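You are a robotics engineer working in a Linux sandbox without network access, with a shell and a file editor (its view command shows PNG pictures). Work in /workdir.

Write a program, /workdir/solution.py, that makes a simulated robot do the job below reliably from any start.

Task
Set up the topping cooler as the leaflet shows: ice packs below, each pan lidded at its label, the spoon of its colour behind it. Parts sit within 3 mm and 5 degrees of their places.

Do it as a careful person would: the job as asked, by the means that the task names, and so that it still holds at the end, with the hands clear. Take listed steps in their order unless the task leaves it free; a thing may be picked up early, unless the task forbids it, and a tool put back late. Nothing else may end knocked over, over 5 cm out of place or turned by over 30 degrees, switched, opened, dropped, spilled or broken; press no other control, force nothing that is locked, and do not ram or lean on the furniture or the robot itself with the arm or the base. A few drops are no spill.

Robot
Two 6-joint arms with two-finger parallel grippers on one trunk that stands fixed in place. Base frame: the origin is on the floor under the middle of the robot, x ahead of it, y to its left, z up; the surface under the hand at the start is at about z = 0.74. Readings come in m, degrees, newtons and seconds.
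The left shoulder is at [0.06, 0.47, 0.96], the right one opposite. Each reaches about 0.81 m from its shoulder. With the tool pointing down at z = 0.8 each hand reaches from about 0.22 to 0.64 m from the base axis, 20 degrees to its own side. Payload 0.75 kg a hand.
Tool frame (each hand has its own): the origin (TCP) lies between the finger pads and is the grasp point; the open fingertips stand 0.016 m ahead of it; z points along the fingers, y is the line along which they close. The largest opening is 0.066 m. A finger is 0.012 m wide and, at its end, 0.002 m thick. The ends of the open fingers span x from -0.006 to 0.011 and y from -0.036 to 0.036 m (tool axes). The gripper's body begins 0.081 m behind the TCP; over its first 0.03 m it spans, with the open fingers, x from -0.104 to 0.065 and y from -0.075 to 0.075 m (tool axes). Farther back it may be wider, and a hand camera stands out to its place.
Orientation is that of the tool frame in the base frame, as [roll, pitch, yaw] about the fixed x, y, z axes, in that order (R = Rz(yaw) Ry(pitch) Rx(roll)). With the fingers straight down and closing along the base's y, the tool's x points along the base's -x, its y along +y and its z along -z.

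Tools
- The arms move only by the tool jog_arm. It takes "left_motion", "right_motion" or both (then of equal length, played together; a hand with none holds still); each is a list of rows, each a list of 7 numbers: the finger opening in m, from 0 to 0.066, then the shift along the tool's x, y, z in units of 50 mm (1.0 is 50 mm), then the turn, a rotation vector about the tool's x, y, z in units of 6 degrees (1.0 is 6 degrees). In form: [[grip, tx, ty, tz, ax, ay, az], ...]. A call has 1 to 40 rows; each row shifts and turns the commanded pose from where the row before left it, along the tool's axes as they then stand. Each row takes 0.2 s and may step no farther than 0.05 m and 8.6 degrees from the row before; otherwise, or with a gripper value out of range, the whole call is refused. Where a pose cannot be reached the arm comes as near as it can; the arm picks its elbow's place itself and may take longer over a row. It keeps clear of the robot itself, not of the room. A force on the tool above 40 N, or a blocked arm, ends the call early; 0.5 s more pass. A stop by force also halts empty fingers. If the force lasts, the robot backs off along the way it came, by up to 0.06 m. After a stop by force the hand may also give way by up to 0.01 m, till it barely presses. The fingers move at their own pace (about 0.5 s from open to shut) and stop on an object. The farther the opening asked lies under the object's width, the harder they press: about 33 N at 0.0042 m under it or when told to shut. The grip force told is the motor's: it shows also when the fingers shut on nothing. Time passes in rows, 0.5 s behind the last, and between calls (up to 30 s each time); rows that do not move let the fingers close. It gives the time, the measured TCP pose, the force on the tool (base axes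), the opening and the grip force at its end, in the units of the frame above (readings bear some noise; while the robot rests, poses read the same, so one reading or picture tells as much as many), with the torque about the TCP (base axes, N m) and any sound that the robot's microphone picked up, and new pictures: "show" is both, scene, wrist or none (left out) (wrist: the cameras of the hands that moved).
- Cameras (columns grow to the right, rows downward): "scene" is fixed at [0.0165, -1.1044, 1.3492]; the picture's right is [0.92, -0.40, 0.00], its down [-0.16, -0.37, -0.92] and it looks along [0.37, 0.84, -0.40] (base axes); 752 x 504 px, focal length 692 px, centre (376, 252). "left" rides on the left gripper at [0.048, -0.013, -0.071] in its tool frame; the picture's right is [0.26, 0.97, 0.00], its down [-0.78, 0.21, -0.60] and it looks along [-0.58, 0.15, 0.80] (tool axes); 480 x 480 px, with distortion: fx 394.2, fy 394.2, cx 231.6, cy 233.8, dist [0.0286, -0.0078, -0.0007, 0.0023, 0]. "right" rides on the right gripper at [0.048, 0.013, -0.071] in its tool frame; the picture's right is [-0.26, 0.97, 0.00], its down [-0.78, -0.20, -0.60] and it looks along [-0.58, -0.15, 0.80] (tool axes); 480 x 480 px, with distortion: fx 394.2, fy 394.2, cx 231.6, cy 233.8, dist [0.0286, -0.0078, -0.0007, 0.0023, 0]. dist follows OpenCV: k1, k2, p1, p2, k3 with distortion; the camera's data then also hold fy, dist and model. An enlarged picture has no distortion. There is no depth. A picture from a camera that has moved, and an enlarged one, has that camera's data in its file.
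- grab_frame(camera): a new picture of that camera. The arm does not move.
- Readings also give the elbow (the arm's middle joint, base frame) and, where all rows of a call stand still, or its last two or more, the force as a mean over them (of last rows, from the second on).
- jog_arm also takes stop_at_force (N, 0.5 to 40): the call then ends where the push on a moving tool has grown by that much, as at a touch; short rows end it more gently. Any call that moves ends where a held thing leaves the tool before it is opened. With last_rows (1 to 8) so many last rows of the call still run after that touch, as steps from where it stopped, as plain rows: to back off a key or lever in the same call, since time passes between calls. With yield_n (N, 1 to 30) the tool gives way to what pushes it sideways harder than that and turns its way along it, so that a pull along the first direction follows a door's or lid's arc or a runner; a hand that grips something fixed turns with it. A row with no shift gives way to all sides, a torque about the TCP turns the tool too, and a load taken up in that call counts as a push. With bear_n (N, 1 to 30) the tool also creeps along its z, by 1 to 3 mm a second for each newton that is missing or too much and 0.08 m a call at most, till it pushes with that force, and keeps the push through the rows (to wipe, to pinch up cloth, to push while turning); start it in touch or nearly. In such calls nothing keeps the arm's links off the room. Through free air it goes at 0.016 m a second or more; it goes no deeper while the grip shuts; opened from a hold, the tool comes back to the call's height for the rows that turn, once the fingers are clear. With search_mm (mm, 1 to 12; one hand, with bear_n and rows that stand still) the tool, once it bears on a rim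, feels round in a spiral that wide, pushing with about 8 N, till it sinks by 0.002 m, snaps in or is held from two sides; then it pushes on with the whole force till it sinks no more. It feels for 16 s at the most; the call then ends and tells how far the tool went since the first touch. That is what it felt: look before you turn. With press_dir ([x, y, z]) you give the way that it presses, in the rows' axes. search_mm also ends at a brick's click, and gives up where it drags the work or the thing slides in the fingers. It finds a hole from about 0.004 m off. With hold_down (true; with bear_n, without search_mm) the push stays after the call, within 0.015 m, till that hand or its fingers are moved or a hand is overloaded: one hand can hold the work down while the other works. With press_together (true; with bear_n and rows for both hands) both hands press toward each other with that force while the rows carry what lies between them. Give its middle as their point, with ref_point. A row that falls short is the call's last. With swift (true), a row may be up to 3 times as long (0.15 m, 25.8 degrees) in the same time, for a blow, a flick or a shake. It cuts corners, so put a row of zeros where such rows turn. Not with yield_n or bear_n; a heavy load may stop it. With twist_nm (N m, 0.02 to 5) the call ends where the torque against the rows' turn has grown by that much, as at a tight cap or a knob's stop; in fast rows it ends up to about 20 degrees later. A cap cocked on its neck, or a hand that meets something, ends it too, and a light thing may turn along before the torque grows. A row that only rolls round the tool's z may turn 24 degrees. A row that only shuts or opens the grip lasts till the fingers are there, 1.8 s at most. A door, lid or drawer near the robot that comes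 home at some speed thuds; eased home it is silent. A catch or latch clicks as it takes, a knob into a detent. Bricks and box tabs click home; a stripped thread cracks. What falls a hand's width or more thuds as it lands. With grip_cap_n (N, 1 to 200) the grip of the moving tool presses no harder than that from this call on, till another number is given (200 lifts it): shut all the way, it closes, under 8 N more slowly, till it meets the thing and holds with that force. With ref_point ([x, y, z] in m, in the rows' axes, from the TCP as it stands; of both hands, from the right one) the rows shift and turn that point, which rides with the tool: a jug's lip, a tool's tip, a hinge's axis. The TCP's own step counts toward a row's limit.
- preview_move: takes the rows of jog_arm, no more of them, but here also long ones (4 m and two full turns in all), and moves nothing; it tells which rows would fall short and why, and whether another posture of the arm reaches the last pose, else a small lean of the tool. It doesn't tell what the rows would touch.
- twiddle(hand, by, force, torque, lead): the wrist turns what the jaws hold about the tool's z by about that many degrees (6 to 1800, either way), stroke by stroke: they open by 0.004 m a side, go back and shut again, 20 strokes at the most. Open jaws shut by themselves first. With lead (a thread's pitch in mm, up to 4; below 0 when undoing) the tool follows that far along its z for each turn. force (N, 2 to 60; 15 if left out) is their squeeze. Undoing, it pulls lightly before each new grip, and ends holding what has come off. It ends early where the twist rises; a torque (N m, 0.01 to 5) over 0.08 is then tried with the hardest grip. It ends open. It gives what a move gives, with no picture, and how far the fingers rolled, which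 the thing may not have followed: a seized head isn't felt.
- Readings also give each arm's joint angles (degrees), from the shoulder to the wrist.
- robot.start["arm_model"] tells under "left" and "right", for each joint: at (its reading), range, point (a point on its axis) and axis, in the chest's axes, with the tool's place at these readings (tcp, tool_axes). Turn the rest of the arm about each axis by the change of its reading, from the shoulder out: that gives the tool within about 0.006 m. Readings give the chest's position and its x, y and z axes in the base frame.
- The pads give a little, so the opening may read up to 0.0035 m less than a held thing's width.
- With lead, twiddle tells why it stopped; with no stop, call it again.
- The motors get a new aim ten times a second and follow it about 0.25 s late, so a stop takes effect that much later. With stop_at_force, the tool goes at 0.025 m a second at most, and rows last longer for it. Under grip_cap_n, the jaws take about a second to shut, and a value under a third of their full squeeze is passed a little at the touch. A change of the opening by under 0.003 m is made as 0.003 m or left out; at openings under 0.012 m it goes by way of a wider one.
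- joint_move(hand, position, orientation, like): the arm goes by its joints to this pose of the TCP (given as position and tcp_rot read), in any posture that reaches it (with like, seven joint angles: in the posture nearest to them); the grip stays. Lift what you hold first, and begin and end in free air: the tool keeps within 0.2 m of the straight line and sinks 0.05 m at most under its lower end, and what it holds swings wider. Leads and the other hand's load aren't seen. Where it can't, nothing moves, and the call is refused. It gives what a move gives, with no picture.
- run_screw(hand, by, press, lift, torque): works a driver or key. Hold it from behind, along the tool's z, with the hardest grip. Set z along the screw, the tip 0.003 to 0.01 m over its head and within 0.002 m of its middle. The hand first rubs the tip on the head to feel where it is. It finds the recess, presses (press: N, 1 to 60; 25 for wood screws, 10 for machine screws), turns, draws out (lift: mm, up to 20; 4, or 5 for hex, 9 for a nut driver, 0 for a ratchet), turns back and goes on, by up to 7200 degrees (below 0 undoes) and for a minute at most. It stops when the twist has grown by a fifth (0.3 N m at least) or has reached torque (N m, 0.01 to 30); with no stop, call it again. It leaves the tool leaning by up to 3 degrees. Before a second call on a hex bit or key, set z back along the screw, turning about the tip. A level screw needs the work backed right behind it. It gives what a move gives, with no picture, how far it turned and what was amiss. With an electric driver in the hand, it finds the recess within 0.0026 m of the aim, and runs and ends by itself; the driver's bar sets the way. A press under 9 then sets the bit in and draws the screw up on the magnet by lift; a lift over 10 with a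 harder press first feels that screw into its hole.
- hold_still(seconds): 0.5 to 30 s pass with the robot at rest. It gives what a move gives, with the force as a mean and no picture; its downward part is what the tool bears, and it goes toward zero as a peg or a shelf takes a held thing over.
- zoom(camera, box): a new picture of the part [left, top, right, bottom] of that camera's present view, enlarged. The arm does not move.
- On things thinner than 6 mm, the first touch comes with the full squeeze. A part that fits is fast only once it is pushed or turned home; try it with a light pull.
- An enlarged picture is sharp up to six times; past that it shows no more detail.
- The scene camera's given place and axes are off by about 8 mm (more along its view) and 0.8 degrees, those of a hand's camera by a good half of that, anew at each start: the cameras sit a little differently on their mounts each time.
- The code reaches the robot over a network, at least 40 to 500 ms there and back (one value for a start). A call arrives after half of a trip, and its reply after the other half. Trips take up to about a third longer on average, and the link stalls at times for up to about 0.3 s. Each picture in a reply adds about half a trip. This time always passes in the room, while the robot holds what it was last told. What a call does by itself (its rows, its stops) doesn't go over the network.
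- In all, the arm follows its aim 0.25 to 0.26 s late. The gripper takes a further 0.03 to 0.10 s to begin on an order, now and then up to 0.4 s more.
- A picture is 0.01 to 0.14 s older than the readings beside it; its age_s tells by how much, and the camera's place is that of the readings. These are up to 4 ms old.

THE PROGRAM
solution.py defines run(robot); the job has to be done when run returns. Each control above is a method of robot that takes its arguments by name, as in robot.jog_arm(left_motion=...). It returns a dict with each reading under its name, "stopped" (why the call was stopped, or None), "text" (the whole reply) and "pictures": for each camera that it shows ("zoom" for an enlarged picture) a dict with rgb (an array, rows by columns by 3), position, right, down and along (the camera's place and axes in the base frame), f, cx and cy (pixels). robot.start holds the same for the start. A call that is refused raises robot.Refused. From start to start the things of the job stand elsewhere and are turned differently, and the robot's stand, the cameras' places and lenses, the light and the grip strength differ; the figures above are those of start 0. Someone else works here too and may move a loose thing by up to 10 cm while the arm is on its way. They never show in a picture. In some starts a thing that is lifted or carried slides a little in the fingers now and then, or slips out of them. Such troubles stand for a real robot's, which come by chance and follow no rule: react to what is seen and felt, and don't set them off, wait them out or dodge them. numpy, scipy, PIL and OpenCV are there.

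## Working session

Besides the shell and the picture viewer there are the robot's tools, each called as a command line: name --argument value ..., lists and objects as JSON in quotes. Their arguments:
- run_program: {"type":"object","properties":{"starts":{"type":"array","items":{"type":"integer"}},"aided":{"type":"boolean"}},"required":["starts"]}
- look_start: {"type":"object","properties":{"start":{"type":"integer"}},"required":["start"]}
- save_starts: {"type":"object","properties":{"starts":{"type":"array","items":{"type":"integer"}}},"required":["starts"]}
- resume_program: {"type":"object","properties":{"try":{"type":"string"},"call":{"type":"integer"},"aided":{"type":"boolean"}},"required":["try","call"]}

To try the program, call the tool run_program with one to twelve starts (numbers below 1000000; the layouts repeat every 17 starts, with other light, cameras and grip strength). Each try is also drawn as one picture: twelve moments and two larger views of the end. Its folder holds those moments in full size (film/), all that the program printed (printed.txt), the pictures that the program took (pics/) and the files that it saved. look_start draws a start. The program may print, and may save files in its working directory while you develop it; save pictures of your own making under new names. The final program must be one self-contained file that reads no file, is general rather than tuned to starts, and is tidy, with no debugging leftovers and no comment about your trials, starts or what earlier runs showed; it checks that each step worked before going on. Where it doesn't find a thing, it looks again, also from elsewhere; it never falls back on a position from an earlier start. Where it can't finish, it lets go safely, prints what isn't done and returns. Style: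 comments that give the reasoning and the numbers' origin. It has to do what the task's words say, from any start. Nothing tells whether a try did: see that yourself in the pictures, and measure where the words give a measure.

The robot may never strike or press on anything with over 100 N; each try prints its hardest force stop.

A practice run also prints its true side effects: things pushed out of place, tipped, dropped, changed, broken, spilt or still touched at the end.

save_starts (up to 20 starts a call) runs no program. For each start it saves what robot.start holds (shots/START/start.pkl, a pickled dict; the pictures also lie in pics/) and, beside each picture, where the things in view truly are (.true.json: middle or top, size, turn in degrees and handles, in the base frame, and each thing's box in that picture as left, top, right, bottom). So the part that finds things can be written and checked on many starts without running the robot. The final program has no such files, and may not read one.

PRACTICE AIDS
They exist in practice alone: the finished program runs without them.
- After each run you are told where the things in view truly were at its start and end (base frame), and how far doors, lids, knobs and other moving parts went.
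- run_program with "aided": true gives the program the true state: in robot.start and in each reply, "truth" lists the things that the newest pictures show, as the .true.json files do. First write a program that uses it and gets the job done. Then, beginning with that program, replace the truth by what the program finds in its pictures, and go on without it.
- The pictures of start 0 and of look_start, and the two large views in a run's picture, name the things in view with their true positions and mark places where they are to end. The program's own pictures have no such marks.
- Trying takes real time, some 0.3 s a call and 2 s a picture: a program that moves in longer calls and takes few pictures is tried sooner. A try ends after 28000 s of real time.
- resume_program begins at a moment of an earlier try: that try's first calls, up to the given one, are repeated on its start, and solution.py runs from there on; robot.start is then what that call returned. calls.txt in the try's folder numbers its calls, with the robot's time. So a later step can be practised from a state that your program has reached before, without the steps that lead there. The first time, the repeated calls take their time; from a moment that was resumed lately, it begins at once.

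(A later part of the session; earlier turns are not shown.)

```bash
cd /workdir && cat src/p6_world.py
```

```text
# ---------------------------------------------------------------------------- the robot in its room

# The share of a thing's edges that has to be borne out; chance gives about 0.15, a true fit over 0.4.
SUPPORT = {'cooler': 0.3, 'leaflet': 0.25, 'frame': 0.35, 'stand': 0.35, 'lid': 0.3, 'ice pack': 0.27,
           'pan': 0.28, 'spoon': 0.3}
NOWHERE = np.eye(4)     # a thing that is not found is kept on the floor under the robot, out of the way


class Thing:
    """A thing whose pose is estimated relative to its holder: an arm, another thing, or none."""

    def __init__(self, kind, colour, estimate):
        self.kind, self.colour, self.estimate = kind, colour, estimate
        self.shape, self.rank, self.holder = SHAPES[kind], list(SHAPES).index(kind), None
        self.name = f'{colour} {kind}' if colour else kind
        self.taken_from = NOWHERE

    def pose(self, readings=None):
        return self.holder.pose(readings) @ self.estimate.value if self.holder else self.estimate.value

    def unknowns(self):
        return [self.estimate] + (self.holder.unknowns() if self.holder else [])

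    def in_hand(self):
        return isinstance(self.holder, Arm)

    def found(self):
        return self.pose()[2, 3] > TABLE / 2


class World:
    """Both arms, the three cameras and the things: looking, clearance and moving."""

    # The arms' pedestals, and the space between them that the robot keeps its hands out of.
    FIXED = np.array([[[-0.08, y - 0.1, 0.7], [0.17, y + 0.1, 0.9]] for y in (-0.47, 0.47)]
                     + [[[-0.2, -0.8, 0.7], [0.195, 0.8, 0.85]]])

    # While a thing is not found, all under this height counts as taken: a pan on top of the lids.
    CEILING = TABLE + 0.17

    def __init__(self, robot):
        self.robot, self.belief = robot, Belief()
        self.arms = {name: Arm(robot, self.belief, name) for name in ('left', 'right')}
        self.scene = self.belief.new(camera_pose(robot.start['pictures']['scene']), sigmas(np.array([8, 8, 14]), 0.8))
        self.things = []
        self.counter_colour = dict.fromkeys(('scene', 'left', 'right'), np.log([170.0, 155, 130]))
        self.ceiling = self.CEILING

    def other(self, arm):
        return self.arms['right' if arm.name == 'left' else 'left']

    def add(self, kind, colour, T, sigma):
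        self.things.append(Thing(kind, colour, self.belief.new(T, sigma)))
        return self.things[-1]

    def all(self, kind):
        return [thing for thing in self.things if thing.kind == kind]

    def hand_over(self, thing, holder, doubt, T=None):
        """Give a thing, where it is or at T, to a new holder."""
        T = thing.pose() if T is None else T
        if thing.in_hand():
            thing.holder.load = None
        elif isinstance(holder, Arm):
            thing.taken_from = T
        thing.holder, thing.estimate.value = holder, inv(holder.pose()) @ T if holder else T
        if thing.in_hand():
            holder.load = thing
        self.belief.forget(thing.estimate, doubt)

    # ---- looking

    def readings(self):
        return {name: Reading(arm.joints, arm.opening) for name, arm in self.arms.items()}

    def camera(self, name, readings=None):
        if name == 'scene':
            return self.scene.value
        arm = self.arms[name]
        return arm.pose(readings) @ arm.mount.value

    def picture(self, camera, centre=None, width=None):
        """A new picture; with centre and width, of that part of the room, enlarged."""
        lens = self.robot.start['pictures'][camera]
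        full, reply = np.array(lens['rgb'].shape[1::-1]), None
        if centre is not None:
            p = apply(inv(self.camera(camera)), centre)
            half = full / 2 * max(lens['f'] * width / max(p[2], 0.02) / full[1], 1 / 6)
            if half[1] < 0.42 * full[1]:
                middle = np.clip(p[:2] / p[2] * lens['f'] + (lens['cx'], lens['cy']), half, full - half)
                reply = self.robot.zoom(camera=camera, box=[int(v) for v in (*(middle - half), *(middle + half))])
        picture = reply['pictures']['zoom'] if reply else self.robot.grab_frame(camera=camera)['pictures'][camera]
        if camera in self.arms:
            self.arms[camera].note_picture(picture)
        return View(picture, camera, self.readings())

    def robot_depth(self, view):
        """For each pixel, how far away the robot's own body blocks the view."""
        if view.depth is not None:
            return view.depth
        back = inv(self.camera(view.camera, view.readings))
        depth = np.full(view.size[::-1], 9.0, np.float32)
        for name, arm in self.arms.items():
            joints, opening = view.readings[name]
            if name == view.camera:
                blocks = [apply(arm.tool(joints), b) for b in arm.finger_blocks(opening)]
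            else:
                blocks = arm.blocks(arm.true_joints(joints), opening)
                blocks.append(corners(*self.FIXED[int(arm.side > 0)]))
            for block in blocks:
                points = apply(back, block).reshape(8, 3)
                if points[:, 2].min() < 0.01 < points[:, 2].max():
                    points = apply(back, skin(block, 10 * MM))
                points = points[points[:, 2] > 0.01]
                if len(points) > 2:
                    hull = cv2.convexHull(np.clip(view.project(points), -9000, 9000).astype(np.int32))
                    layer = np.full_like(depth, 9.0)
                    cv2.fillConvexPoly(layer, hull, float(points[:, 2].min()))
                    np.minimum(depth, layer, out=depth)
        view.depth = cv2.erode(depth, np.ones((13, 13), np.uint8))
        return view.depth

    def visibility(self, view, thing=None):
        """A test for points (in the camera's axes): are they clear of the robot and the other things?"""
        depth, camera = self.robot_depth(view), self.camera(view.camera, view.readings)
        # An edge right beside a part that was put in or on later would be mistaken for that part's.
        others = [(t.shape.boxes, inv(t.pose(view.readings)) @ camera, 2.5 if thing and t.rank > thing.rank else 0.3)
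                  for t in self.things if t is not thing and t.kind != 'leaflet']

        def visible(points):
            pixel = np.clip(view.project(points), 0, view.size - 1).astype(int)
            free = depth[pixel[:, 1], pixel[:, 0]] > points[:, 2]
            # Things rest on each other, so a sight line starts 3 mm in front of its point.
            start = points - unit(points) * 3 * MM
            for boxes, T, grow in others:
                free &= ~behind_boxes(apply(T, start), T[:3, 3], boxes, grow * MM)
            return free
        return visible

    def relation(self, view, thing):
        """The thing's pose in the camera as a function, and the unknowns it depends on."""
        arm = self.arms.get(view.camera)
        unknowns = thing.unknowns() + ([arm.offset, arm.sway, arm.mount] if arm else [self.scene])
        return (lambda: inv(self.camera(view.camera, view.readings)) @ thing.pose(view.readings),
                list(dict.fromkeys(unknowns)))

    def take_in(self, view, thing, fit):
        self.belief.fuse(*self.relation(view, thing), fit.pose, fit.information)

    def fit(self, view, thing, learn=False):
        """Fit a thing where it is expected; with learn, a fit that holds goes into the estimate."""
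        expected, cov = self.belief.expect(*self.relation(view, thing))
        fit = fit_edges(thing.shape, view, expected, cov, self.visibility(view, thing))
        if learn and fit and fit.support > SUPPORT[thing.kind]:
            self.take_in(view, thing, fit)
        return fit

    # ---- clearance

    def obstacles(self, ignore=(), extra=()):
        """(shape, inverse pose) of the things that stand about; extra adds (shape, pose) pairs."""
        standing = [(t.shape, t.pose()) for t in self.things if not t.in_hand() and t not in ignore]
        return [(shape, inv(T)) for shape, T in [*standing, *extra]]

    def distances(self, points, obstacles, limit=0.04, floor=True):
        """Each point's distance from the obstacles and (with floor) the counter, up to the limit."""
        gap = np.minimum(points[:, 2] - (self.ceiling if floor else 0), limit)
        for shape, back in obstacles:
            local = points @ back[:3, :3].T + back[:3, 3]
            near = (np.abs(local - shape.middle) < shape.bounds[1] - shape.middle + limit).all(1)
            if near.any():
                gap[near] = np.minimum(gap[near], box_distance(local[near], shape.boxes))
        near = points[:, 0] < self.FIXED[:, 1, 0].max() + limit
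        gap[near] = np.minimum(gap[near], box_distance(points[near], self.FIXED))
        return gap

    def keep_off(self, arm, postures=None):
        """A search tree of an arm's body, now or in those postures, for the other arm to keep off."""
        postures = [arm.true_joints()] if postures is None else postures
        points = [arm.body(q, OPEN)[0][::3] for q in postures]
        if arm.load:
            points += [apply(arm.fk(q) @ arm.load.estimate.value, arm.load.shape.skin) for q in postures]
        return cKDTree(np.concatenate(points))

    def room(self, arm, q, obstacles, neighbour):
        """Free room round an arm and its load.  Between the arms 20 mm count as none."""
        points, margin = arm.body(q, arm.opening)
        if arm.load:
            carried = apply(arm.fk(q) @ arm.load.estimate.value, arm.load.shape.skin)
            points, margin = np.r_[points, carried], np.r_[margin, np.zeros(len(carried))]
        apart = neighbour.query(points[::3], distance_upper_bound=0.07)[0].min() - 0.02
        return min((self.distances(points, obstacles) - margin).min(), apart)

    # ---- moving

    def jog(self, arm, rows):
        """Play rows.  A stop drops the command, which then has to be set anew in free air."""
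        for first in range(0, len(rows), 40):
            motion = [[float(v) for v in row] for row in rows[first:first + 40]]
            try:
                reply = self.robot.jog_arm(**{arm.name + '_motion': motion})
                why = reply['stopped'] or next((reply[key] for key in reply if 'out of reach' in key), None)
            except self.robot.Refused as refusal:
                why = f'refused: {refusal}'
            if why:
                reply = self.robot.hold_still(seconds=1)    # time for the fingers to shut if they are empty
            for each in self.arms.values():
                each.note(reply)
            if why:
                arm.command, arm.synced = arm.fk(arm.joints), False
            if arm.load and arm.opening < 4 * MM:       # the thinnest grip is 10 mm
                dropped = arm.load
                self.hand_over(dropped, None, sigmas(1, 1))
                raise Lost(dropped, 'has slipped out of the fingers')
            if why:
                raise Trouble(f'the {arm.name} arm was stopped ({why})')

    def follow(self, arm, path):
        """Go through joint postures, one a row, and rest for a row at the last."""
        self.jog(arm, arm.rows_along([*path, path[-1]]))

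    def slide(self, arm, T, step=0.01):
        """Move the tool straight to a pose close by."""
        q = arm.ik(T, arm.bend())
        path = None if q is None else self.line(arm, arm.true_joints(), q, step)
        if path is None:
            raise Trouble(f'the {arm.name} arm is at the end of its reach')
        self.follow(arm, path)
        return q

    def settle(self, arm, T, tolerance, tries=8):
        """Move to a pose close by, and correct till fingertips or load are that close to it."""
        def miss():
            return np.linalg.norm(arm.miss(T, arm.true_joints()), axis=1).max()

        if miss() > 5 * MM:
            arm.learn(self.slide(arm, T), 0.4)
        for k in range(tries):
            if miss() < tolerance:
                break
            goal, arm.sense = arm.corrected(T), np.zeros(6)
            self.follow(arm, [goal])
            arm.learn(goal, 0.4 / (1 + k / 4))      # what is left after some tries is mostly scatter
        return miss()

    def set_fingers(self, arm, opening):
        arm.order = float(np.clip(opening, 0, OPEN))
        self.jog(arm, arm.rows_to(arm.command) * 2)

    def synchronise(self, arm):
        """Rows are relative to a command that is never told; a joint move sets it to a known one."""
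        aim = arm.fk(arm.joints + arm.lag(arm.true_joints()) - arm.bias)
        turn = Rotation.from_matrix(aim[:3, :3]).as_euler('xyz', degrees=True)
        try:
            reply = self.robot.joint_move(hand=arm.name, position=aim[:3, 3].tolist(), orientation=turn.tolist())
        except self.robot.Refused:
            return
        arm.note(reply)
        arm.command, arm.synced, arm.bias = aim, True, np.zeros(6)

    @staticmethod
    def glide(arm, q0, q1, step=0.02):
        """Postures from q0 to q1, all joints turning evenly."""
        far = np.linalg.norm(arm.fk(q0)[:3, 3] - arm.fk(q1)[:3, 3])
        n = int(max(far / step, np.linalg.norm(q1 - q0) / (6 * DEG))) + 1
        return list(np.linspace(q0, q1, n + 1)[1:])

    @staticmethod
    def line(arm, q0, q1, step=0.02):
        """Postures from q0 to q1 with the wrist on a straight line and the hand turning evenly,
        so that a level load stays level; None if the joints cannot do that."""
        A, B = arm.fk(q0), arm.fk(q1)
        turn = rotvec(B[:3, :3] @ A[:3, :3].T)
        w0, w1 = arm.wrist(A), arm.wrist(B)
        for way in (turn, turn - 2 * np.pi * unit(turn)):
            far = max(np.linalg.norm(w1 - w0), np.linalg.norm(B[:3, 3] - A[:3, 3]))
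            n = int(max(far / step, np.linalg.norm(way) / (5 * DEG), np.abs(q1 - q0).max() / (5 * DEG))) + 1
            path = [q0]
            for t in np.arange(1, n + 1) / n:
                R = rot(way * t) @ A[:3, :3]
                q = arm.ik(pose(arm.shoulder + w0 + (w1 - w0) * t + arm.HAND * R[:, 2], R), np.sign(q0[4]))
                if q is None or np.abs(q - path[-1]).max() > 25 * DEG or not arm.allowed(q, arm.SPARE):
                    break
                path.append(q)
            else:
                if np.abs(path[-1] - q1).max() < DEG:
                    return path[1:]
        return None

    @staticmethod
    def raised(arm, q, height, back):
        """The posture with the tool lifted to a height, and drawn back by that much or as the reach demands."""
        T = arm.fk(q)
        w = arm.wrist(T) + UP * max(height - T[2, 3], 0)
        level = np.linalg.norm(w[:2])
        fits = np.sqrt(max(max(0.585, np.linalg.norm(arm.wrist(T))) ** 2 - w[2] ** 2, 0.01))
        w[:2] *= max(min(level - back, fits), min(level, 0.25)) / level
        return arm.ik(shifted(T, w - arm.wrist(T)), np.sign(q[4]))

    def ways(self, arm, start, goal):
        """Postures to pass through, simplest first: straight, up and over, round by the front, and
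        at last by way of random ones over both ends."""
        low, high = sorted(arm.fk(q)[2, 3] for q in (start, goal))
        heights, backs = [low] + [high + h for h in (0, 0.025, 0.05, 0.08, 0.12, 0.17, 0.24)], (0, 0.07, 0.15, 0.25)
        for height, back0, back1 in sorted(itertools.product(heights, backs, backs), key=lambda o: 3 * o[0] + o[1] + o[2]):
            yield [self.raised(arm, q, height, back) for q, back in ((start, 0), (start, back0), (goal, back1), (goal, 0))]
        rng, level = np.random.default_rng(0), arm.load and arm.load.kind == 'pan'

        def over(q):
            T, turn = arm.fk(q), rng.normal(size=3) * (not level, not level, 1.5) * 12 * DEG
            shift = rng.uniform((-0.15, -0.15, 0), (0.1, 0.15, 0.2))
            return arm.ik(pose(T[:3, 3] + shift, rot(turn) @ T[:3, :3]), np.sign(q[4]))

        exits, entries = ([over(q) for _ in range(150)] for q in (start, goal))
        for i, k in sorted(itertools.product(range(150), repeat=2), key=sum):
            yield [exits[i], entries[k]]

    def route(self, arm, goal):
        """A clear path to a posture, or None."""
        start, obstacles, neighbour = arm.true_joints(), self.obstacles(), self.keep_off(self.other(arm))
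        ends = [(arm.fk(q), self.room(arm, q, obstacles, neighbour)) for q in (start, goal)]
        known = {}

        def clear(q):
            # The arm strays by up to 15 mm on the way; near the ends it is slow and may be closer.
            here = arm.fk(q)[:3, 3]
            needed = min(0.018, *[gap - 1.5 * MM + 0.12 * np.linalg.norm(here - T[:3, 3]) for T, gap in ends])
            return self.room(arm, q, obstacles, neighbour) > needed

        def leg(a, b):
            key = a.tobytes() + b.tobytes()
            if key not in known:
                path = self.line(arm, a, b) if arm.load else None
                if path is None and not (arm.load and arm.load.kind == 'pan'):
                    path = self.glide(arm, a, b)
                known[key] = path if path and all(clear(q) for k in (0, 2, 1, 3) for q in path[::-1][k::4]) else None
            return known[key]

        for way in self.ways(arm, start, goal):
            if len(known) > 900:    # about 20 s of searching
                break
            if all(q is not None and arm.allowed(q, arm.SPARE) for q in way):
                stops = [start, *way, goal]
                pairs = [(a, b) for a, b in zip(stops, stops[1:]) if np.abs(a - b).max() > 0.01 * DEG]
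                if all(leg(a, b) for a, b in pairs[-1:] + pairs):
                    # A pause keeps a corner sharp.
                    return [q for a, b in pairs for q in leg(a, b) + [b]] or [goal]
        return None

    def try_travel(self, arm, goal):
        path = None if goal is None else self.route(arm, goal)
        if path is not None:
            self.follow(arm, path)
            if np.abs(arm.true_joints() - goal).max() > 8 * DEG:
                raise Trouble(f'the {arm.name} arm came to another posture than planned')
            arm.learn(goal, np.array([0.7, 0.7, 0.7, 0.4, 0.4, 0.5]))      # the wrist joints mostly scatter
        return path is not None

    def travel(self, arm, goal):
        if not self.try_travel(arm, goal):
            raise Trouble(f'no clear way for the {arm.name} arm')

    def home(self, arm):
        """Park an arm high at its own side, where it neither hides nor hinders anything."""
        parked = arm.ik(pose((0.3, 0.44 * arm.side, 1.15), lean(0, 10 * DEG)), 1)
        if arm.load:    # a turn of the waist alone keeps it level
            parked = self.raised(arm, arm.true_joints(), 1.0, 0)
            if parked is None:
                return
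            parked[0] = 0
        if np.abs(parked - arm.true_joints()).max() > 10 * DEG:
            self.travel(arm, parked)
        if not arm.synced:
            self.synchronise(arm)

    def look_from(self, arm, postures):
        """A picture from each posture that the arm gets to, with the fingers wide so that they hide least."""
        views = []
        for q in postures:
            if self.try_travel(arm, q):
                if arm.order < OPEN:
                    self.set_fingers(arm, OPEN)
                views.append(self.picture(arm.name))
        return views

    @staticmethod
    def aim(arm, target, heading, tilt, distance):
        """The tool pose from which the hand camera sees the target between the fingers."""
        R, mount = lean(heading, tilt), arm.mount.value
        sight = R @ mount[:3, :3] @ unit((0, -0.1, 1))
        return pose(np.asarray(target) - sight * distance - R @ mount[:3, 3], R)
```

```bash
cd /workdir && cat src/p9a_hands.py
```

```text
# ---------------------------------------------------------------------------- measuring parts

# How a part may lie off its grip, along and about the tool's axes: the flat pads square it up, but
# it can swing about the line between them, and slide along them.
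GRIPPED = sigmas(np.array([1.5, 0.4, 1.5]), np.array([1.0, 3, 1.0]))
SLID = sigmas(np.array([6, 0.6, 6]), np.array([1.5, 9, 1.5]))
SWUNG = sigmas(np.array([8, 2, 8]), np.array([5, 20, 5]))


def measure(world, views, thing, *doubts):
    """Measure a thing afresh, granting it the first of the doubts, or a later one if that fits
    clearly better.  They hold about the fingertips if it is held, else in level axes.  The first
    view may settle on the wrong one of two close edges, so the views are tried in both orders.

    False, with nothing changed, if it does not show there; None if too little of it is in sight to tell.
    """
    before, needed, outcome, hidden = world.belief.snapshot(), 0, None, True
    about = (inv(thing.estimate.value) @ pose(TIPS * 0.6) if thing.in_hand()
             else pose(rotation=thing.pose()[:3, :3].T))
    for doubt, order in itertools.product(doubts, (1, -1)[:len(views)]):
        world.belief.forget(thing.estimate, doubt, about, keep=1)
        if thing.in_hand() and doubt is SLID:       # or else the arm is farther off than usual
            world.belief.forget(thing.holder.sway, 3 * Arm.SWAY, keep=1)
        fits = [fit for fit in (world.fit(view, thing, learn=True) for view in views[::order]) if fit]
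        hidden = hidden and all(fit.count < 40 for fit in fits)
        if any(fit.support > SUPPORT[thing.kind] for fit in fits):
            counts, supports = np.array([(fit.count, fit.support) for fit in fits]).T
            score = np.average(supports, weights=np.sqrt(counts))
            if score > needed:
                # With more freedom some more edges are met by chance, the more so the fewer there are.
                needed, outcome = score + 0.03 + 0.4 / np.sqrt(counts.sum()), world.belief.snapshot()
        world.belief.restore(before)
        if needed > 0.75:       # nothing will fit clearly better
            break
    world.belief.restore(outcome or before)
    return True if outcome else None if hidden else False


def apart(A, B):
    """Distance and angle between two poses."""
    step = between(A, B)
    return np.linalg.norm(step[:3]), np.linalg.norm(step[3:])


def from_aside(world, thing, width=0.24):
    return world.picture('scene', apply(thing.pose(), thing.shape.middle), width)


def look_at_holder(world, views, holder, but=None):
    """Measure the cooler or the stand, which is loose too, and the parts that are in it."""
    if measure(world, views[::-1], holder, standing(0.3, 0.08), standing(4, 2)) is False:
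        raise Lost(holder)
    for part in world.things:
        if part.holder is holder and part is not but:
            measure(world, views[:1], part, sigmas(np.array([0.2, 0.2, 0]), np.array([0, 0, 0.1])))


def doubts_in_holder(thing, share):
    """A part on its seat can only shift and turn, a spoon also lean; a part off its seat may lie anyhow."""
    level = sigmas(np.array([1.5, 1.5, 0.1]), np.array([0.1, 0.1, 2]))
    return (sigmas(1.5, 2) if thing.kind == 'spoon' else level) * share, sigmas(2, 3), sigmas(4, 8)


def look_at_part(world, arm, thing, share):
    """Measure a thing that is not held, after what it stands in.

    From close by the hand sees only a few of the cooler's many parallel edges, so there the scene
    camera has to look too.
    """
    views, doubts = [world.picture(arm.name)], (standing(2, 2) * share, standing(7, 7))
    if (thing.holder or thing).kind == 'cooler':
        views.append(from_aside(world, thing))
    if thing.holder:
        look_at_holder(world, views, thing.holder, thing)
        doubts = doubts_in_holder(thing, share)
    seen = measure(world, views, thing, *doubts)
    if seen is False or (seen is None and not thing.holder):
        raise Lost(thing)


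def look_at_load(world, arm, share, cooler=None):
    """Measure the part in the fingers, and with it the cooler, so that the arm's errors cancel.
    False if the part does not show there."""
    thing, views = arm.load, [world.picture(arm.name)]
    if cooler:
        views.append(from_aside(world, thing))
        look_at_holder(world, views, cooler)
    seen = measure(world, views, thing, GRIPPED * share, SLID / 2, SLID)
    return seen is not False or bool(measure(world, views, thing, SWUNG))


def inspect(world, arm, cooler, latest=None):
    """Measure the parts in the cooler; the latest must show.  The scene camera looks along the
    cooler, so a hand looks from above or, to see if the spoons lean sideways, from the front."""
    parts = sorted((t for t in world.things if t.holder is cooler), key=lambda t: -t.rank)
    views = look_down(world, arm, cooler, 0.18 * any(part.kind == 'spoon' for part in parts)) or [world.picture(arm.name)]
    views.insert(0, from_aside(world, cooler, 0.27))
    if not measure(world, views, cooler, standing(1, 0.3), standing(4, 2)):
        raise Lost(cooler)
    for part in parts:
        if part is latest:
            if not measure(world, views, part, *doubts_in_holder(part, 1)):
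                raise Lost(part)
        elif part.kind not in ('lid', 'spoon'):
            measure(world, views, part, doubts_in_holder(part, 0.3)[0])
        elif measure(world, views, part, *doubts_in_holder(part, 0.3)) is False:
            raise Lost(part)    # these lie on top, where a falling part may knock them off


# ---------------------------------------------------------------------------- taking and placing

def descend(world, arm, over, start, end):
    """Go down from one height to another in stages, lest the hand stray or lean on something."""
    for height in np.linspace(start, end, int((start - end) / (13 * MM)) + 2)[1:]:
        if world.settle(arm, over(height), 1.6 * MM, 3) > 4 * MM and world.settle(arm, over(height), 3 * MM, 2) > 4 * MM:
            raise Blocked(f'something is in the way of the {arm.name} hand')


def squared(T, grip, tool):
    """The pose that a part at T takes as the flat pads close on it: square to them, and centred."""
    middle, across = apply(T @ grip.tool, TIPS), tool[:3, 1]
    turn = np.cross((T @ grip.tool)[:3, 1], across)
    centring = across * ((tool[:3, 3] - middle) @ across)
    return pose(middle + centring, rot(unit(turn) * np.arcsin(np.linalg.norm(turn)))) @ shifted(T, -middle)


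def grasp(world, thing, stance):
    """Shut the fingers on a thing.  False, with the hand over its place, if it is not as the plan had it."""
    arm, grip = stance.arm, stance.grip
    approach = inv(stance.thing) @ arm.fk(stance.joints)

    def over(height):
        return shifted(thing.pose() @ approach, UP * height)

    def as_planned(share):
        look_at_part(world, arm, thing, share)
        distance, angle = apart(stance.thing, thing.pose())
        return distance < 6 * MM and angle < 6 * DEG

    world.home(world.other(arm))
    world.set_fingers(arm, grip.opening)
    world.travel(arm, arm.ik(over(LOOK), np.sign(stance.joints[4])))
    if not as_planned(1):
        return False
    world.settle(arm, over(NEAR), 2 * MM, 4)
    if not as_planned(0.4):
        return False
    world.settle(arm, over(NEAR), 1.6 * MM, 4)
    descend(world, arm, over, NEAR, 0)
    if not as_planned(0.4):
        rise(world, arm)
        return False
    world.settle(arm, over(0), 1.6 * MM, 3)
    world.set_fingers(arm, 0)
    # The pads give by up to 3.5 mm; a part that is gripped askew reads wider.
    if not grip.width - 6 * MM < arm.opening < (grip.width + grip.opening) / 2:
        world.set_fingers(arm, grip.opening)
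        raise Lost(thing, 'was missed by the fingers')
    return True


def rise(world, arm):
    """Take the open fingers up, slowly while they are still beside what they held."""
    start = arm.tool()
    world.slide(arm, shifted(start, UP * NEAR), 8 * MM)
    world.slide(arm, shifted(start, UP * LOOK))


def drag(world, thing, stance, move):
    """Slide a thing over the counter, by a move in its own axes."""
    arm, bias = stance.arm, stance.arm.bias
    T, start = thing.pose(), arm.tool()
    end = T @ move @ inv(T) @ start
    try:
        world.slide(arm, end, 3 * MM)
        world.settle(arm, end, 4 * MM, 9)
        # The arm is sprung by the pull; left so, it would jerk as the fingers open.
        arm.bias, arm.sense = bias, np.zeros(6)
        world.follow(arm, [arm.true_joints()])
    finally:
        arm.bias, T = bias, arm.tool() @ inv(start) @ T
        world.hand_over(thing, None, standing(3, 3), on_table(*T[:2, 3], yaw_of(T)))
        world.set_fingers(arm, stance.grip.opening)
    rise(world, arm)


def take(world, thing, stance):
    """Pick a part up, if it is as the plan had it."""
    arm, grip = stance.arm, stance.grip
    if not grasp(world, thing, stance):
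        return
    tool, lift = arm.tool(), ENTRY[thing.kind][0] * MM if thing.holder else 0.03
    world.hand_over(thing, arm, sigmas(0.3, 0.3), squared(thing.pose(), grip, tool))
    arm.grip = grip._replace()
    world.slide(arm, shifted(tool, UP * lift))
    look_at_load(world, arm, 1)


def let_go(world, arm, holder):
    """Open the fingers, as wide as there is room, and rise clear."""
    obstacles, kind, grip = world.obstacles(), arm.load.kind, arm.grip
    world.hand_over(arm.load, holder, sigmas(0.5, 0.5))
    roomy = world.distances(arm.body(arm.true_joints(), grip.opening)[0], obstacles, floor=False).min() > 3 * MM
    if kind == 'spoon' and holder:
        # It stands on a round tip, and only friction on the slot's back rim keeps it from tipping
        # sideways.  So the fingers first guide it, with 1.2 mm of play, till it has sunk against that.
        world.set_fingers(arm, grip.width + 2.4 * MM)
        world.robot.hold_still(seconds=1)
    world.set_fingers(arm, grip.opening if roomy else grip.width + SLACK)
    rise(world, arm)


def sunk(thing, rest):
    """Where a part that is let go comes to lie: as high and as level as at 'rest'."""
    T, middle = thing.pose(), thing.shape.middle
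    turn = T[:3, :3] @ rest[:3, :3].T
    R = rot_z(np.arctan2(turn[1, 0], turn[0, 0])) @ rest[:3, :3]
    return pose(np.r_[apply(T, middle)[:2], apply(rest, middle)[2]] - R @ middle, R)


def put(world, thing, stance, cooler=None, seat=None):
    """Set a held part down: on its seat in the cooler, or else on the counter."""
    arm = thing.holder
    local = inv(cooler.pose()) @ stance.thing if cooler else None

    def goal():
        return cooler.pose() @ local if cooler else stance.thing

    def over(height):
        # A spoon's tip is at its front face; it is aimed 2 mm back, toward the slot's middle.
        back = np.clip((height - 0.04) / 0.015, 0, 1) * 2 * MM * (thing.kind == 'spoon')
        return shifted(goal() @ pose((back, 0, 0)), UP * height) @ inv(thing.estimate.value)

    def look(share):
        if not look_at_load(world, arm, share, cooler) and cooler:
            raise Trouble(f'the {thing.name} does not show in the fingers')

    high, low, hover = np.array(ENTRY[thing.kind] if cooler else (30, 12, 1.2)) * MM
    world.home(world.other(arm))
    world.travel(arm, arm.ik(over(high), np.sign(stance.joints[4])))
    look(0.4)
    if cooler:
        world.settle(arm, over((high + low) / 2), 2 * MM, 4)
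        world.settle(arm, over(low), 1.5 * MM, 4)
        look(0.2)
    world.settle(arm, over(low), (1.2 if cooler else 2) * MM, 12)
    # What is learnt while the part may rub on its guides does not hold for the way back.
    bias = arm.bias
    try:
        descend(world, arm, over, low, hover)
        for _ in range(3 if cooler else 0):
            world.settle(arm, over(hover), 1.0 * MM, 5)
            look(0.2)
            if world.settle(arm, over(hover), 1.3 * MM, 0) < 1.3 * MM:
                break
    except Blocked:
        if cooler:      # else the part has met the counter early, and may as well be let go
            raise
    finally:
        arm.bias = bias
    rest = goal() if cooler is None else cooler.pose() @ seat
    rest = sunk(thing, rest @ pose(rotation=rot_y(2 * DEG)) if cooler and thing.kind == 'spoon' else rest)
    let_go(world, arm, cooler)
    world.hand_over(thing, cooler, sigmas(0.3, 0.2), rest)
```

```bash
cd /workdir && cat src/p9b_job.py
```

```text
# ---------------------------------------------------------------------------- the job

LIMIT = 2.9     # mm; the task allows 3
RADIUS = 0.145  # from the cooler's middle to its corners
LEANING = 2.1 * MM      # a spoon leans back against its slot, which puts its middle this far off


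def match_colours(shares):
    """The order of the three colours that suits three sightings best; None if one is unclear."""
    if None in shares:
        return None
    order = max(itertools.permutations(COLOURS), key=lambda o: sum(s[c] for s, c in zip(shares, o)))
    return order if all(s[c] > 0.3 for s, c in zip(shares, order)) else None


class Job:
    def __init__(self, robot):
        self.world = World(robot)
        self.faults = (Trouble, robot.Refused, ValueError, np.linalg.LinAlgError)
        self.cooler, self.views = None, []
        self.seats, self.under = {}, {}     # for each part, in order: its seat, and the parts it covers

    # ---- getting to know the counter

    def look_again(self, attempt):
        """New pictures of the whole counter, from other places with each attempt."""
        world, self.views = self.world, []
        for arm in world.arms.values():
            if not arm.load:
                world.home(world.other(arm))
                self.views += look_round(world, arm, (0, 0.06, -0.05)[attempt])
                if self.seats and self.cooler.found():
                    self.views += look_down(world, arm, self.cooler)
                world.home(arm)

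    def insist(self, what, find):
        """The result of find() on the pictures at hand, or else on new ones."""
        for attempt in (1, 2, None):
            found = find()
            if found:
                return found
            if attempt is None:
                raise Trouble(f'{what() if callable(what) else what} cannot be found')
            self.look_again(attempt)

    def search(self, thing, views):
        return locate(self.world, views, thing, on_counter(self.world, views, thing))

    def calibrate(self):
        """Calibrate cameras and arms on the cooler, anew if it does not stand still meanwhile."""
        world = self.world
        self.cooler = cooler = world.add('cooler', None, NOWHERE, sigmas(1, 1))
        blank = world.belief.snapshot()
        for attempt in range(3):
            world.belief.restore(blank)
            first = world.picture('scene')
            self.look_again(attempt)
            if not all(calibrate_mount(world, arm, self.views) for arm in world.arms.values()):
                continue
            ignorant = world.belief.snapshot()
            # Till the arms are calibrated, their pictures disagree by centimetres.
            if not any(self.search(cooler, [v for v in self.views if v.camera == name]) for name in world.arms):
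                continue
            close = []
            for arm in world.arms.values():
                close += look_at_cooler(world, arm, cooler)
                world.home(arm)
            if (calibrate_arms(world, cooler, self.views + close, ignorant)
                    and all(measure(world, [from_aside(world, cooler, width)], cooler, np.zeros(6)) for width in (0.7, 0.3))
                    and measure(world, [first], cooler, np.zeros(6)) is not False):
                return close
        raise Trouble('the arms cannot be calibrated on the cooler')

    def discover(self):
        """Find the leaflet and the loose things.  What is found no longer confuses the search for
        the rest, so each set of pictures is gone through twice."""
        wanted = ([('leaflet', None), ('frame', None)] + [('pan', colour) for colour in COLOURS]
                  + [('ice pack', None)] * 2 + [('stand', None)] + [('lid', None)] * 3)
        missing = [self.world.add(kind, colour, NOWHERE, sigmas(1, 1)) for kind, colour in wanted]

        def find():
            for _ in range(2):
                missing[:] = [thing for thing in missing if not self.search(thing, self.views)]
            return not missing
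        self.insist(lambda: ', '.join(f'the {thing.name}' for thing in missing), find)

    def find_spoons(self, stand):
        """The spoons stand in the three slots of their stand, 5 mm up, and lean back by 5 degrees."""
        world = self.world
        if np.cos(yaw_of(stand.pose())) < 0:    # the stand looks the same from both sides; the spoons face the robot
            world.hand_over(stand, None, standing(1, 0.5), stand.pose() @ HALF_TURN)
        slots = [stand.pose() @ pose(np.array([x - 1.7, 0, 5]) * MM, rot_y(5 * DEG)) for x in (-45, 0, 45)]
        handle = np.array([(0, y, z) for y in (-2, 0, 2) for z in range(60, 125, 6)]) * MM
        colours = self.insist("the spoons' colours", lambda: match_colours(
            [colour_at(world, self.views, apply(T, handle)) for T in slots]))
        for colour, T in zip(colours, slots):
            world.hand_over(world.add('spoon', colour, T, sigmas(1, 1)), stand, sigmas(1, 1.5))

    def survey(self):
        """Find everything, read the labels, and give each part its seat."""
        world, close = self.world, self.calibrate()
        self.discover()
        self.find_spoons(world.all('stand')[0])
        world.ceiling = TABLE

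        # The coloured bands lie 12 mm over and under a label's middle.
        places = (-PITCH, 0, PITCH)
        bands = [np.array([(-90.7, y + k, z) for k in range(-28, 29, 7) for z in (33, 57)]) * MM for y in places]
        labels = self.insist("the labels' colours", lambda: match_colours(
            [colour_at(world, self.views + close, apply(self.cooler.pose(), band)) for band in bands]))

        def row(kind, x, ys, z, yaw=0):
            # Of parts that are all alike the nearest go first, which clears the way to the others.
            things = sorted(world.all(kind), key=lambda t: labels.index(t.colour) if t.colour else t.pose()[0, 3])
            self.seats.update({t: pose(np.array([x, y, z]) * MM, rot_z(yaw * DEG)) for t, y in zip(things, ys)})
            return things

        packs = row('ice pack', WELL, (-58, 58), FLOOR, 90)
        frame, = row('frame', WELL, (0,), LEDGE, 90)
        pans = row('pan', WELL, places, LEDGE - 22)
        lids = row('lid', WELL, places, LEDGE + 32)
        row('spoon', SLOTS, places, SLOT_FLOOR)
        self.under = {frame: packs, **{pan: [frame] for pan in pans}, **{lid: [pan] for lid, pan in zip(lids, pans)}}

    # ---- when something goes wrong

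    def back_off(self):
        """Bring hands that are down among the things straight up, and give stopped arms a known command."""
        world = self.world
        for arm in world.arms.values():
            for _ in range(4):
                above = shifted(arm.tool(), UP * 0.025)
                q = arm.ik(above, arm.bend())
                room = world.room(arm, arm.true_joints(), world.obstacles(), world.keep_off(world.other(arm)))
                if room > 0.012 or q is None or not arm.allowed(q, arm.SPARE / 2):
                    break
                world.slide(arm, above)
            if not arm.synced:
                world.synchronise(arm)

    def guesses(self, thing, last):
        """Where a lost thing may be.  A part may also have fallen on its seat, back into its slot, or
        on top of something."""
        world = self.world
        found = on_counter(world, self.views, thing)
        if thing not in self.seats:
            return [(last, standing(3, 2))] + found
        views = self.views + [from_aside(world, self.cooler, 0.4)]
        for T in (last, thing.taken_from, self.cooler.pose() @ self.seats[thing]):
            shares = colour_at(world, views, apply(T, coloured_points(thing)), thing)
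            if shares and shares[colour_of(thing)] > 0.5:
                found.append((T, sigmas(2, 3)))
        return found + tumbled(world, views, thing, last[:3, 3])

    def find_again(self, thing):
        world, last = self.world, thing.pose()
        world.hand_over(thing, None, sigmas(1, 1), NOWHERE)
        world.ceiling = world.CEILING
        self.look_again(0)
        self.insist(f'the {thing.name}', lambda: locate(world, self.views, thing, self.guesses(thing, last)))
        world.ceiling = TABLE
        if thing.kind == 'stand' and thing.pose()[:3, 0] @ last[:3, 0] < 0:
            world.hand_over(thing, None, standing(1, 0.5), thing.pose() @ HALF_TURN)
        for holder in [self.cooler] + world.all('stand') if thing in self.seats else ():
            over = apply(inv(holder.pose()) @ thing.pose(), thing.shape.middle) - holder.shape.middle
            if (np.abs(over) < holder.shape.bounds[1] - holder.shape.middle)[:2].all():
                world.hand_over(thing, holder, sigmas(0.5, 0.7))

    def recover(self, trouble):
        """Get clear and find what is lost.  That may run into trouble of its own."""
        lost = []
        for _ in range(4):
            print(f'{trouble}; trying again')
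            if isinstance(trouble, Lost) and trouble.thing not in lost:
                lost.append(trouble.thing)
            try:
                self.back_off()
                while lost:
                    self.find_again(lost[0])
                    lost.pop(0)
                return
            except Trouble as further:
                trouble = further
        raise trouble

    def finish(self):
        """Set down what a hand holds, and park both."""
        world = self.world
        for arm in world.arms.values():
            for _ in range(3):
                try:
                    self.back_off()
                    if arm.load:
                        world.ceiling = TABLE
                        put(world, arm.load, Planner(world, arm.load, []).plan([], 0).give)
                    world.home(arm)
                    break
                except self.faults as trouble:
                    print(trouble)

    # ---- the cooler

    def awkwardness(self, place):
        """What the hardest spoon would cost to put in, with the cooler at that place and otherwise complete."""
        worst = 0
        for spoon in self.world.all('spoon'):
            planner = Planner(self.world, spoon, [])
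            planner.obstacles = [(t.shape, inv(place @ T)) for t, T in [(self.cooler, np.eye(4)), *self.seats.items()]
                                 if t is not spoon]
            gives = planner.gives(releases('spoon', place @ self.seats[spoon]), planner.grips)
            # Out of reach, the nearer to a shoulder the better.
            far = min(np.linalg.norm((place @ self.seats[spoon])[:3, 3] - arm.shoulder) for arm in self.world.arms.values())
            worst = max(worst, min([s.cost + s.grip.cost for s in gives], default=50 * far))
        return worst

    def slides_freely(self, move):
        """Is there 5 mm of room round the cooler as it shifts and turns by that much?"""
        C, obstacles = self.cooler.pose(), self.world.obstacles([self.cooler])
        points = np.concatenate([apply(C @ twist(move * share), self.cooler.shape.skin) for share in (0.5, 1)])
        return self.world.distances(points, obstacles, floor=False).min() > 5 * MM

    def better_move(self):
        """The shift and turn of the cooler that is most worth its while, also if only 4/5 of it is made.
        It stays well inside the 50 mm and 30 degrees that the task allows."""
        C, best = self.cooler.pose(), np.zeros(6)
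        bound = self.awkwardness(C)
        for length, angle, yaw in itertools.product((0.02, 0.028, 0.036), (0, -25, 25, -50, 50), range(-21, 22, 7)):
            move = np.r_[-length * rot_z(angle * DEG)[:, 0], 0, 0, yaw * DEG]
            cost = 1 + 60 * length + abs(yaw) / 10
            if cost + 1.5 < bound and self.slides_freely(move):     # no spoon costs less than 1.5
                cost += max(self.awkwardness(C @ twist(move * share)) for share in (0.8, 1))
                if cost < bound:
                    bound, best = cost, move
        return best

    def pulls(self, move, setbacks):
        """(cost, stance, move) for the pulls that do most of a move of the cooler.

        It slides on its corners, RADIUS from its middle, so a pull turns it by lever x shift / RADIUS^2.
        """
        planner, wanted = Planner(self.world, self.cooler, setbacks), move[[0, 1, 5]] * (1, 1, RADIUS)
        for stance in planner.takes(1000):
            x, y = apply(stance.grip.tool, TIPS)[:2] / RADIUS
            locked = unit((y, -x, 1))       # the way that it cannot be moved by this grip
            made = wanted - locked * (locked @ wanted)
            part = np.r_[made[:2], 0, 0, 0, made[2] / RADIUS]
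            ends = planner.stances(stance.thing @ twist(part), [(stance.arm, stance.grip)], LOOK)
            if np.linalg.norm(made) > 5 * MM and planner.best(ends, True, 1) and self.slides_freely(part):
                yield abs(locked @ wanted) / (3 * MM) + stance.cost, stance, part

    def draw_near(self):
        """The spoon slots lie at the very end of the arms' reach, or beyond it, where the arms are
        limp.  So the empty cooler is drawn a little nearer if that helps much."""
        world, cooler, setbacks = self.world, self.cooler, []
        place = cooler.pose() @ twist(self.better_move())
        enough = self.awkwardness(place) + 0.7
        for _ in range(8):
            move = between(cooler.pose(), place)
            if np.linalg.norm(move[:2]) < 9 * MM and abs(move[5]) < 6 * DEG and self.awkwardness(cooler.pose()) < enough:
                return
            _, stance, move = min(self.pulls(move, setbacks), key=lambda p: p[0], default=(0, None, None))
            if stance is None:
                return
            try:
                if grasp(world, cooler, stance):
                    drag(world, cooler, stance, twist(move))
                    inspect(world, stance.arm, cooler)
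            except Trouble as trouble:
                setbacks.append((stance.joints, 4))
                self.recover(trouble)
                if apart(place, cooler.pose())[0] > 0.05:       # someone has put it elsewhere
                    place = cooler.pose() @ twist(self.better_move())
                    enough = self.awkwardness(place) + 0.7

    # ---- the parts

    def offset(self, thing):
        """How far a part's middle is off its place, in the cooler's axes, and by how much the part is turned."""
        T, seat, middle = inv(self.cooler.pose()) @ thing.pose(), self.seats[thing], thing.shape.middle
        turns = (np.eye(4),) if thing.kind == 'spoon' else (np.eye(4), HALF_TURN)
        return apply(T, middle) - apply(seat, middle), min(apart(seat @ turn, T)[1] for turn in turns)

    def base(self, thing):
        """A lid has to suit both the cooler and its pan, so this is how far its pan is off."""
        return self.offset(self.under[thing][0])[0] * (1, 1, 0) if thing.kind == 'lid' else np.zeros(3)

    def seated(self, thing, limit):
        """Is a part within that many mm and 4.5 degrees?  Up to 1.5 mm of height are the cameras' error."""
        way, angle = self.offset(thing)
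        way[2] = max(abs(way[2]) - 1.5 * MM, 0)
        if thing.kind == 'spoon' and abs(way[0] - LEANING) < 1.2 * MM:
            way[0] = LEANING
        distance = max(np.linalg.norm(way), np.linalg.norm(way - self.base(thing)))
        return thing.holder is self.cooler and distance < limit * MM and angle < 4.5 * DEG

    def bring(self, thing):
        """Take a part and put it down, as often as it takes to have it on its seat.

        Of the task's 3 mm, one is at first kept for the measurement's error and for nudges by later
        parts.  Less for a spoon, which has to lean 2 mm back against its slot.
        """
        world, seat, setbacks = self.world, self.seats[thing], []
        limit, failures = 2.4 if thing.kind == 'spoon' else 1.8, 0
        for attempt in range(40):
            if self.seated(thing, min(limit, LIMIT)):
                return
            if not thing.in_hand():
                failures = 0
            # A part that twice does not go in is set aside and taken anew.
            targets = releases(thing.kind, self.cooler.pose() @ shifted(seat, self.base(thing) / 2)) if failures < 2 else []
            leg = Planner(world, thing, setbacks).plan(targets, patience=5 + attempt)
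            stance = leg.give if thing.in_hand() else leg.take
            try:
                if not thing.in_hand():
                    take(world, thing, stance)
                elif leg.final:
                    put(world, thing, stance, self.cooler, seat)
                    setbacks.append((stance.joints, 0.5))
                    limit += 0.25
                    inspect(world, stance.arm, self.cooler, thing)
                else:
                    put(world, thing, stance)
                    look_at_part(world, stance.arm, thing, 1)
            except Trouble as trouble:
                setbacks.append((stance.joints, 1 if isinstance(trouble, Lost) else 4))
                failures += 1
                self.recover(trouble)
        raise Trouble(f'the {thing.name} could not be seated')

    def unfinished(self):
        return [thing for thing in self.seats if not self.seated(thing, LIMIT)]

    def work(self):
        """Bring each part in its turn, and again if it is pushed off while nothing covers it yet.
        When all are in, each hand has a last look."""
        world, inspectors = self.world, []
        self.draw_near()
        for _ in range(3 * len(self.seats)):
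            covered = [t for top, under in self.under.items() if top.holder is self.cooler for t in under]
            wanting = [thing for thing in self.unfinished() if thing not in covered]
            if wanting:
                self.bring(wanting[0])
                inspectors = list(world.arms.values())
            elif inspectors:
                arm = inspectors.pop()
                try:
                    world.home(world.other(arm))
                    inspect(world, arm, self.cooler)
                except Trouble as trouble:
                    self.recover(trouble)


def run(robot):
    job = Job(robot)
    try:
        job.survey()
        job.work()
    except job.faults as trouble:
        print(f'Giving up: {trouble}')
    job.finish()
    if not job.seats:
        print('Not done: nothing has been put into the cooler')
    elif job.unfinished():
        print('Not done, as they are not in their places:', ', '.join(thing.name for thing in job.unfinished()))
```

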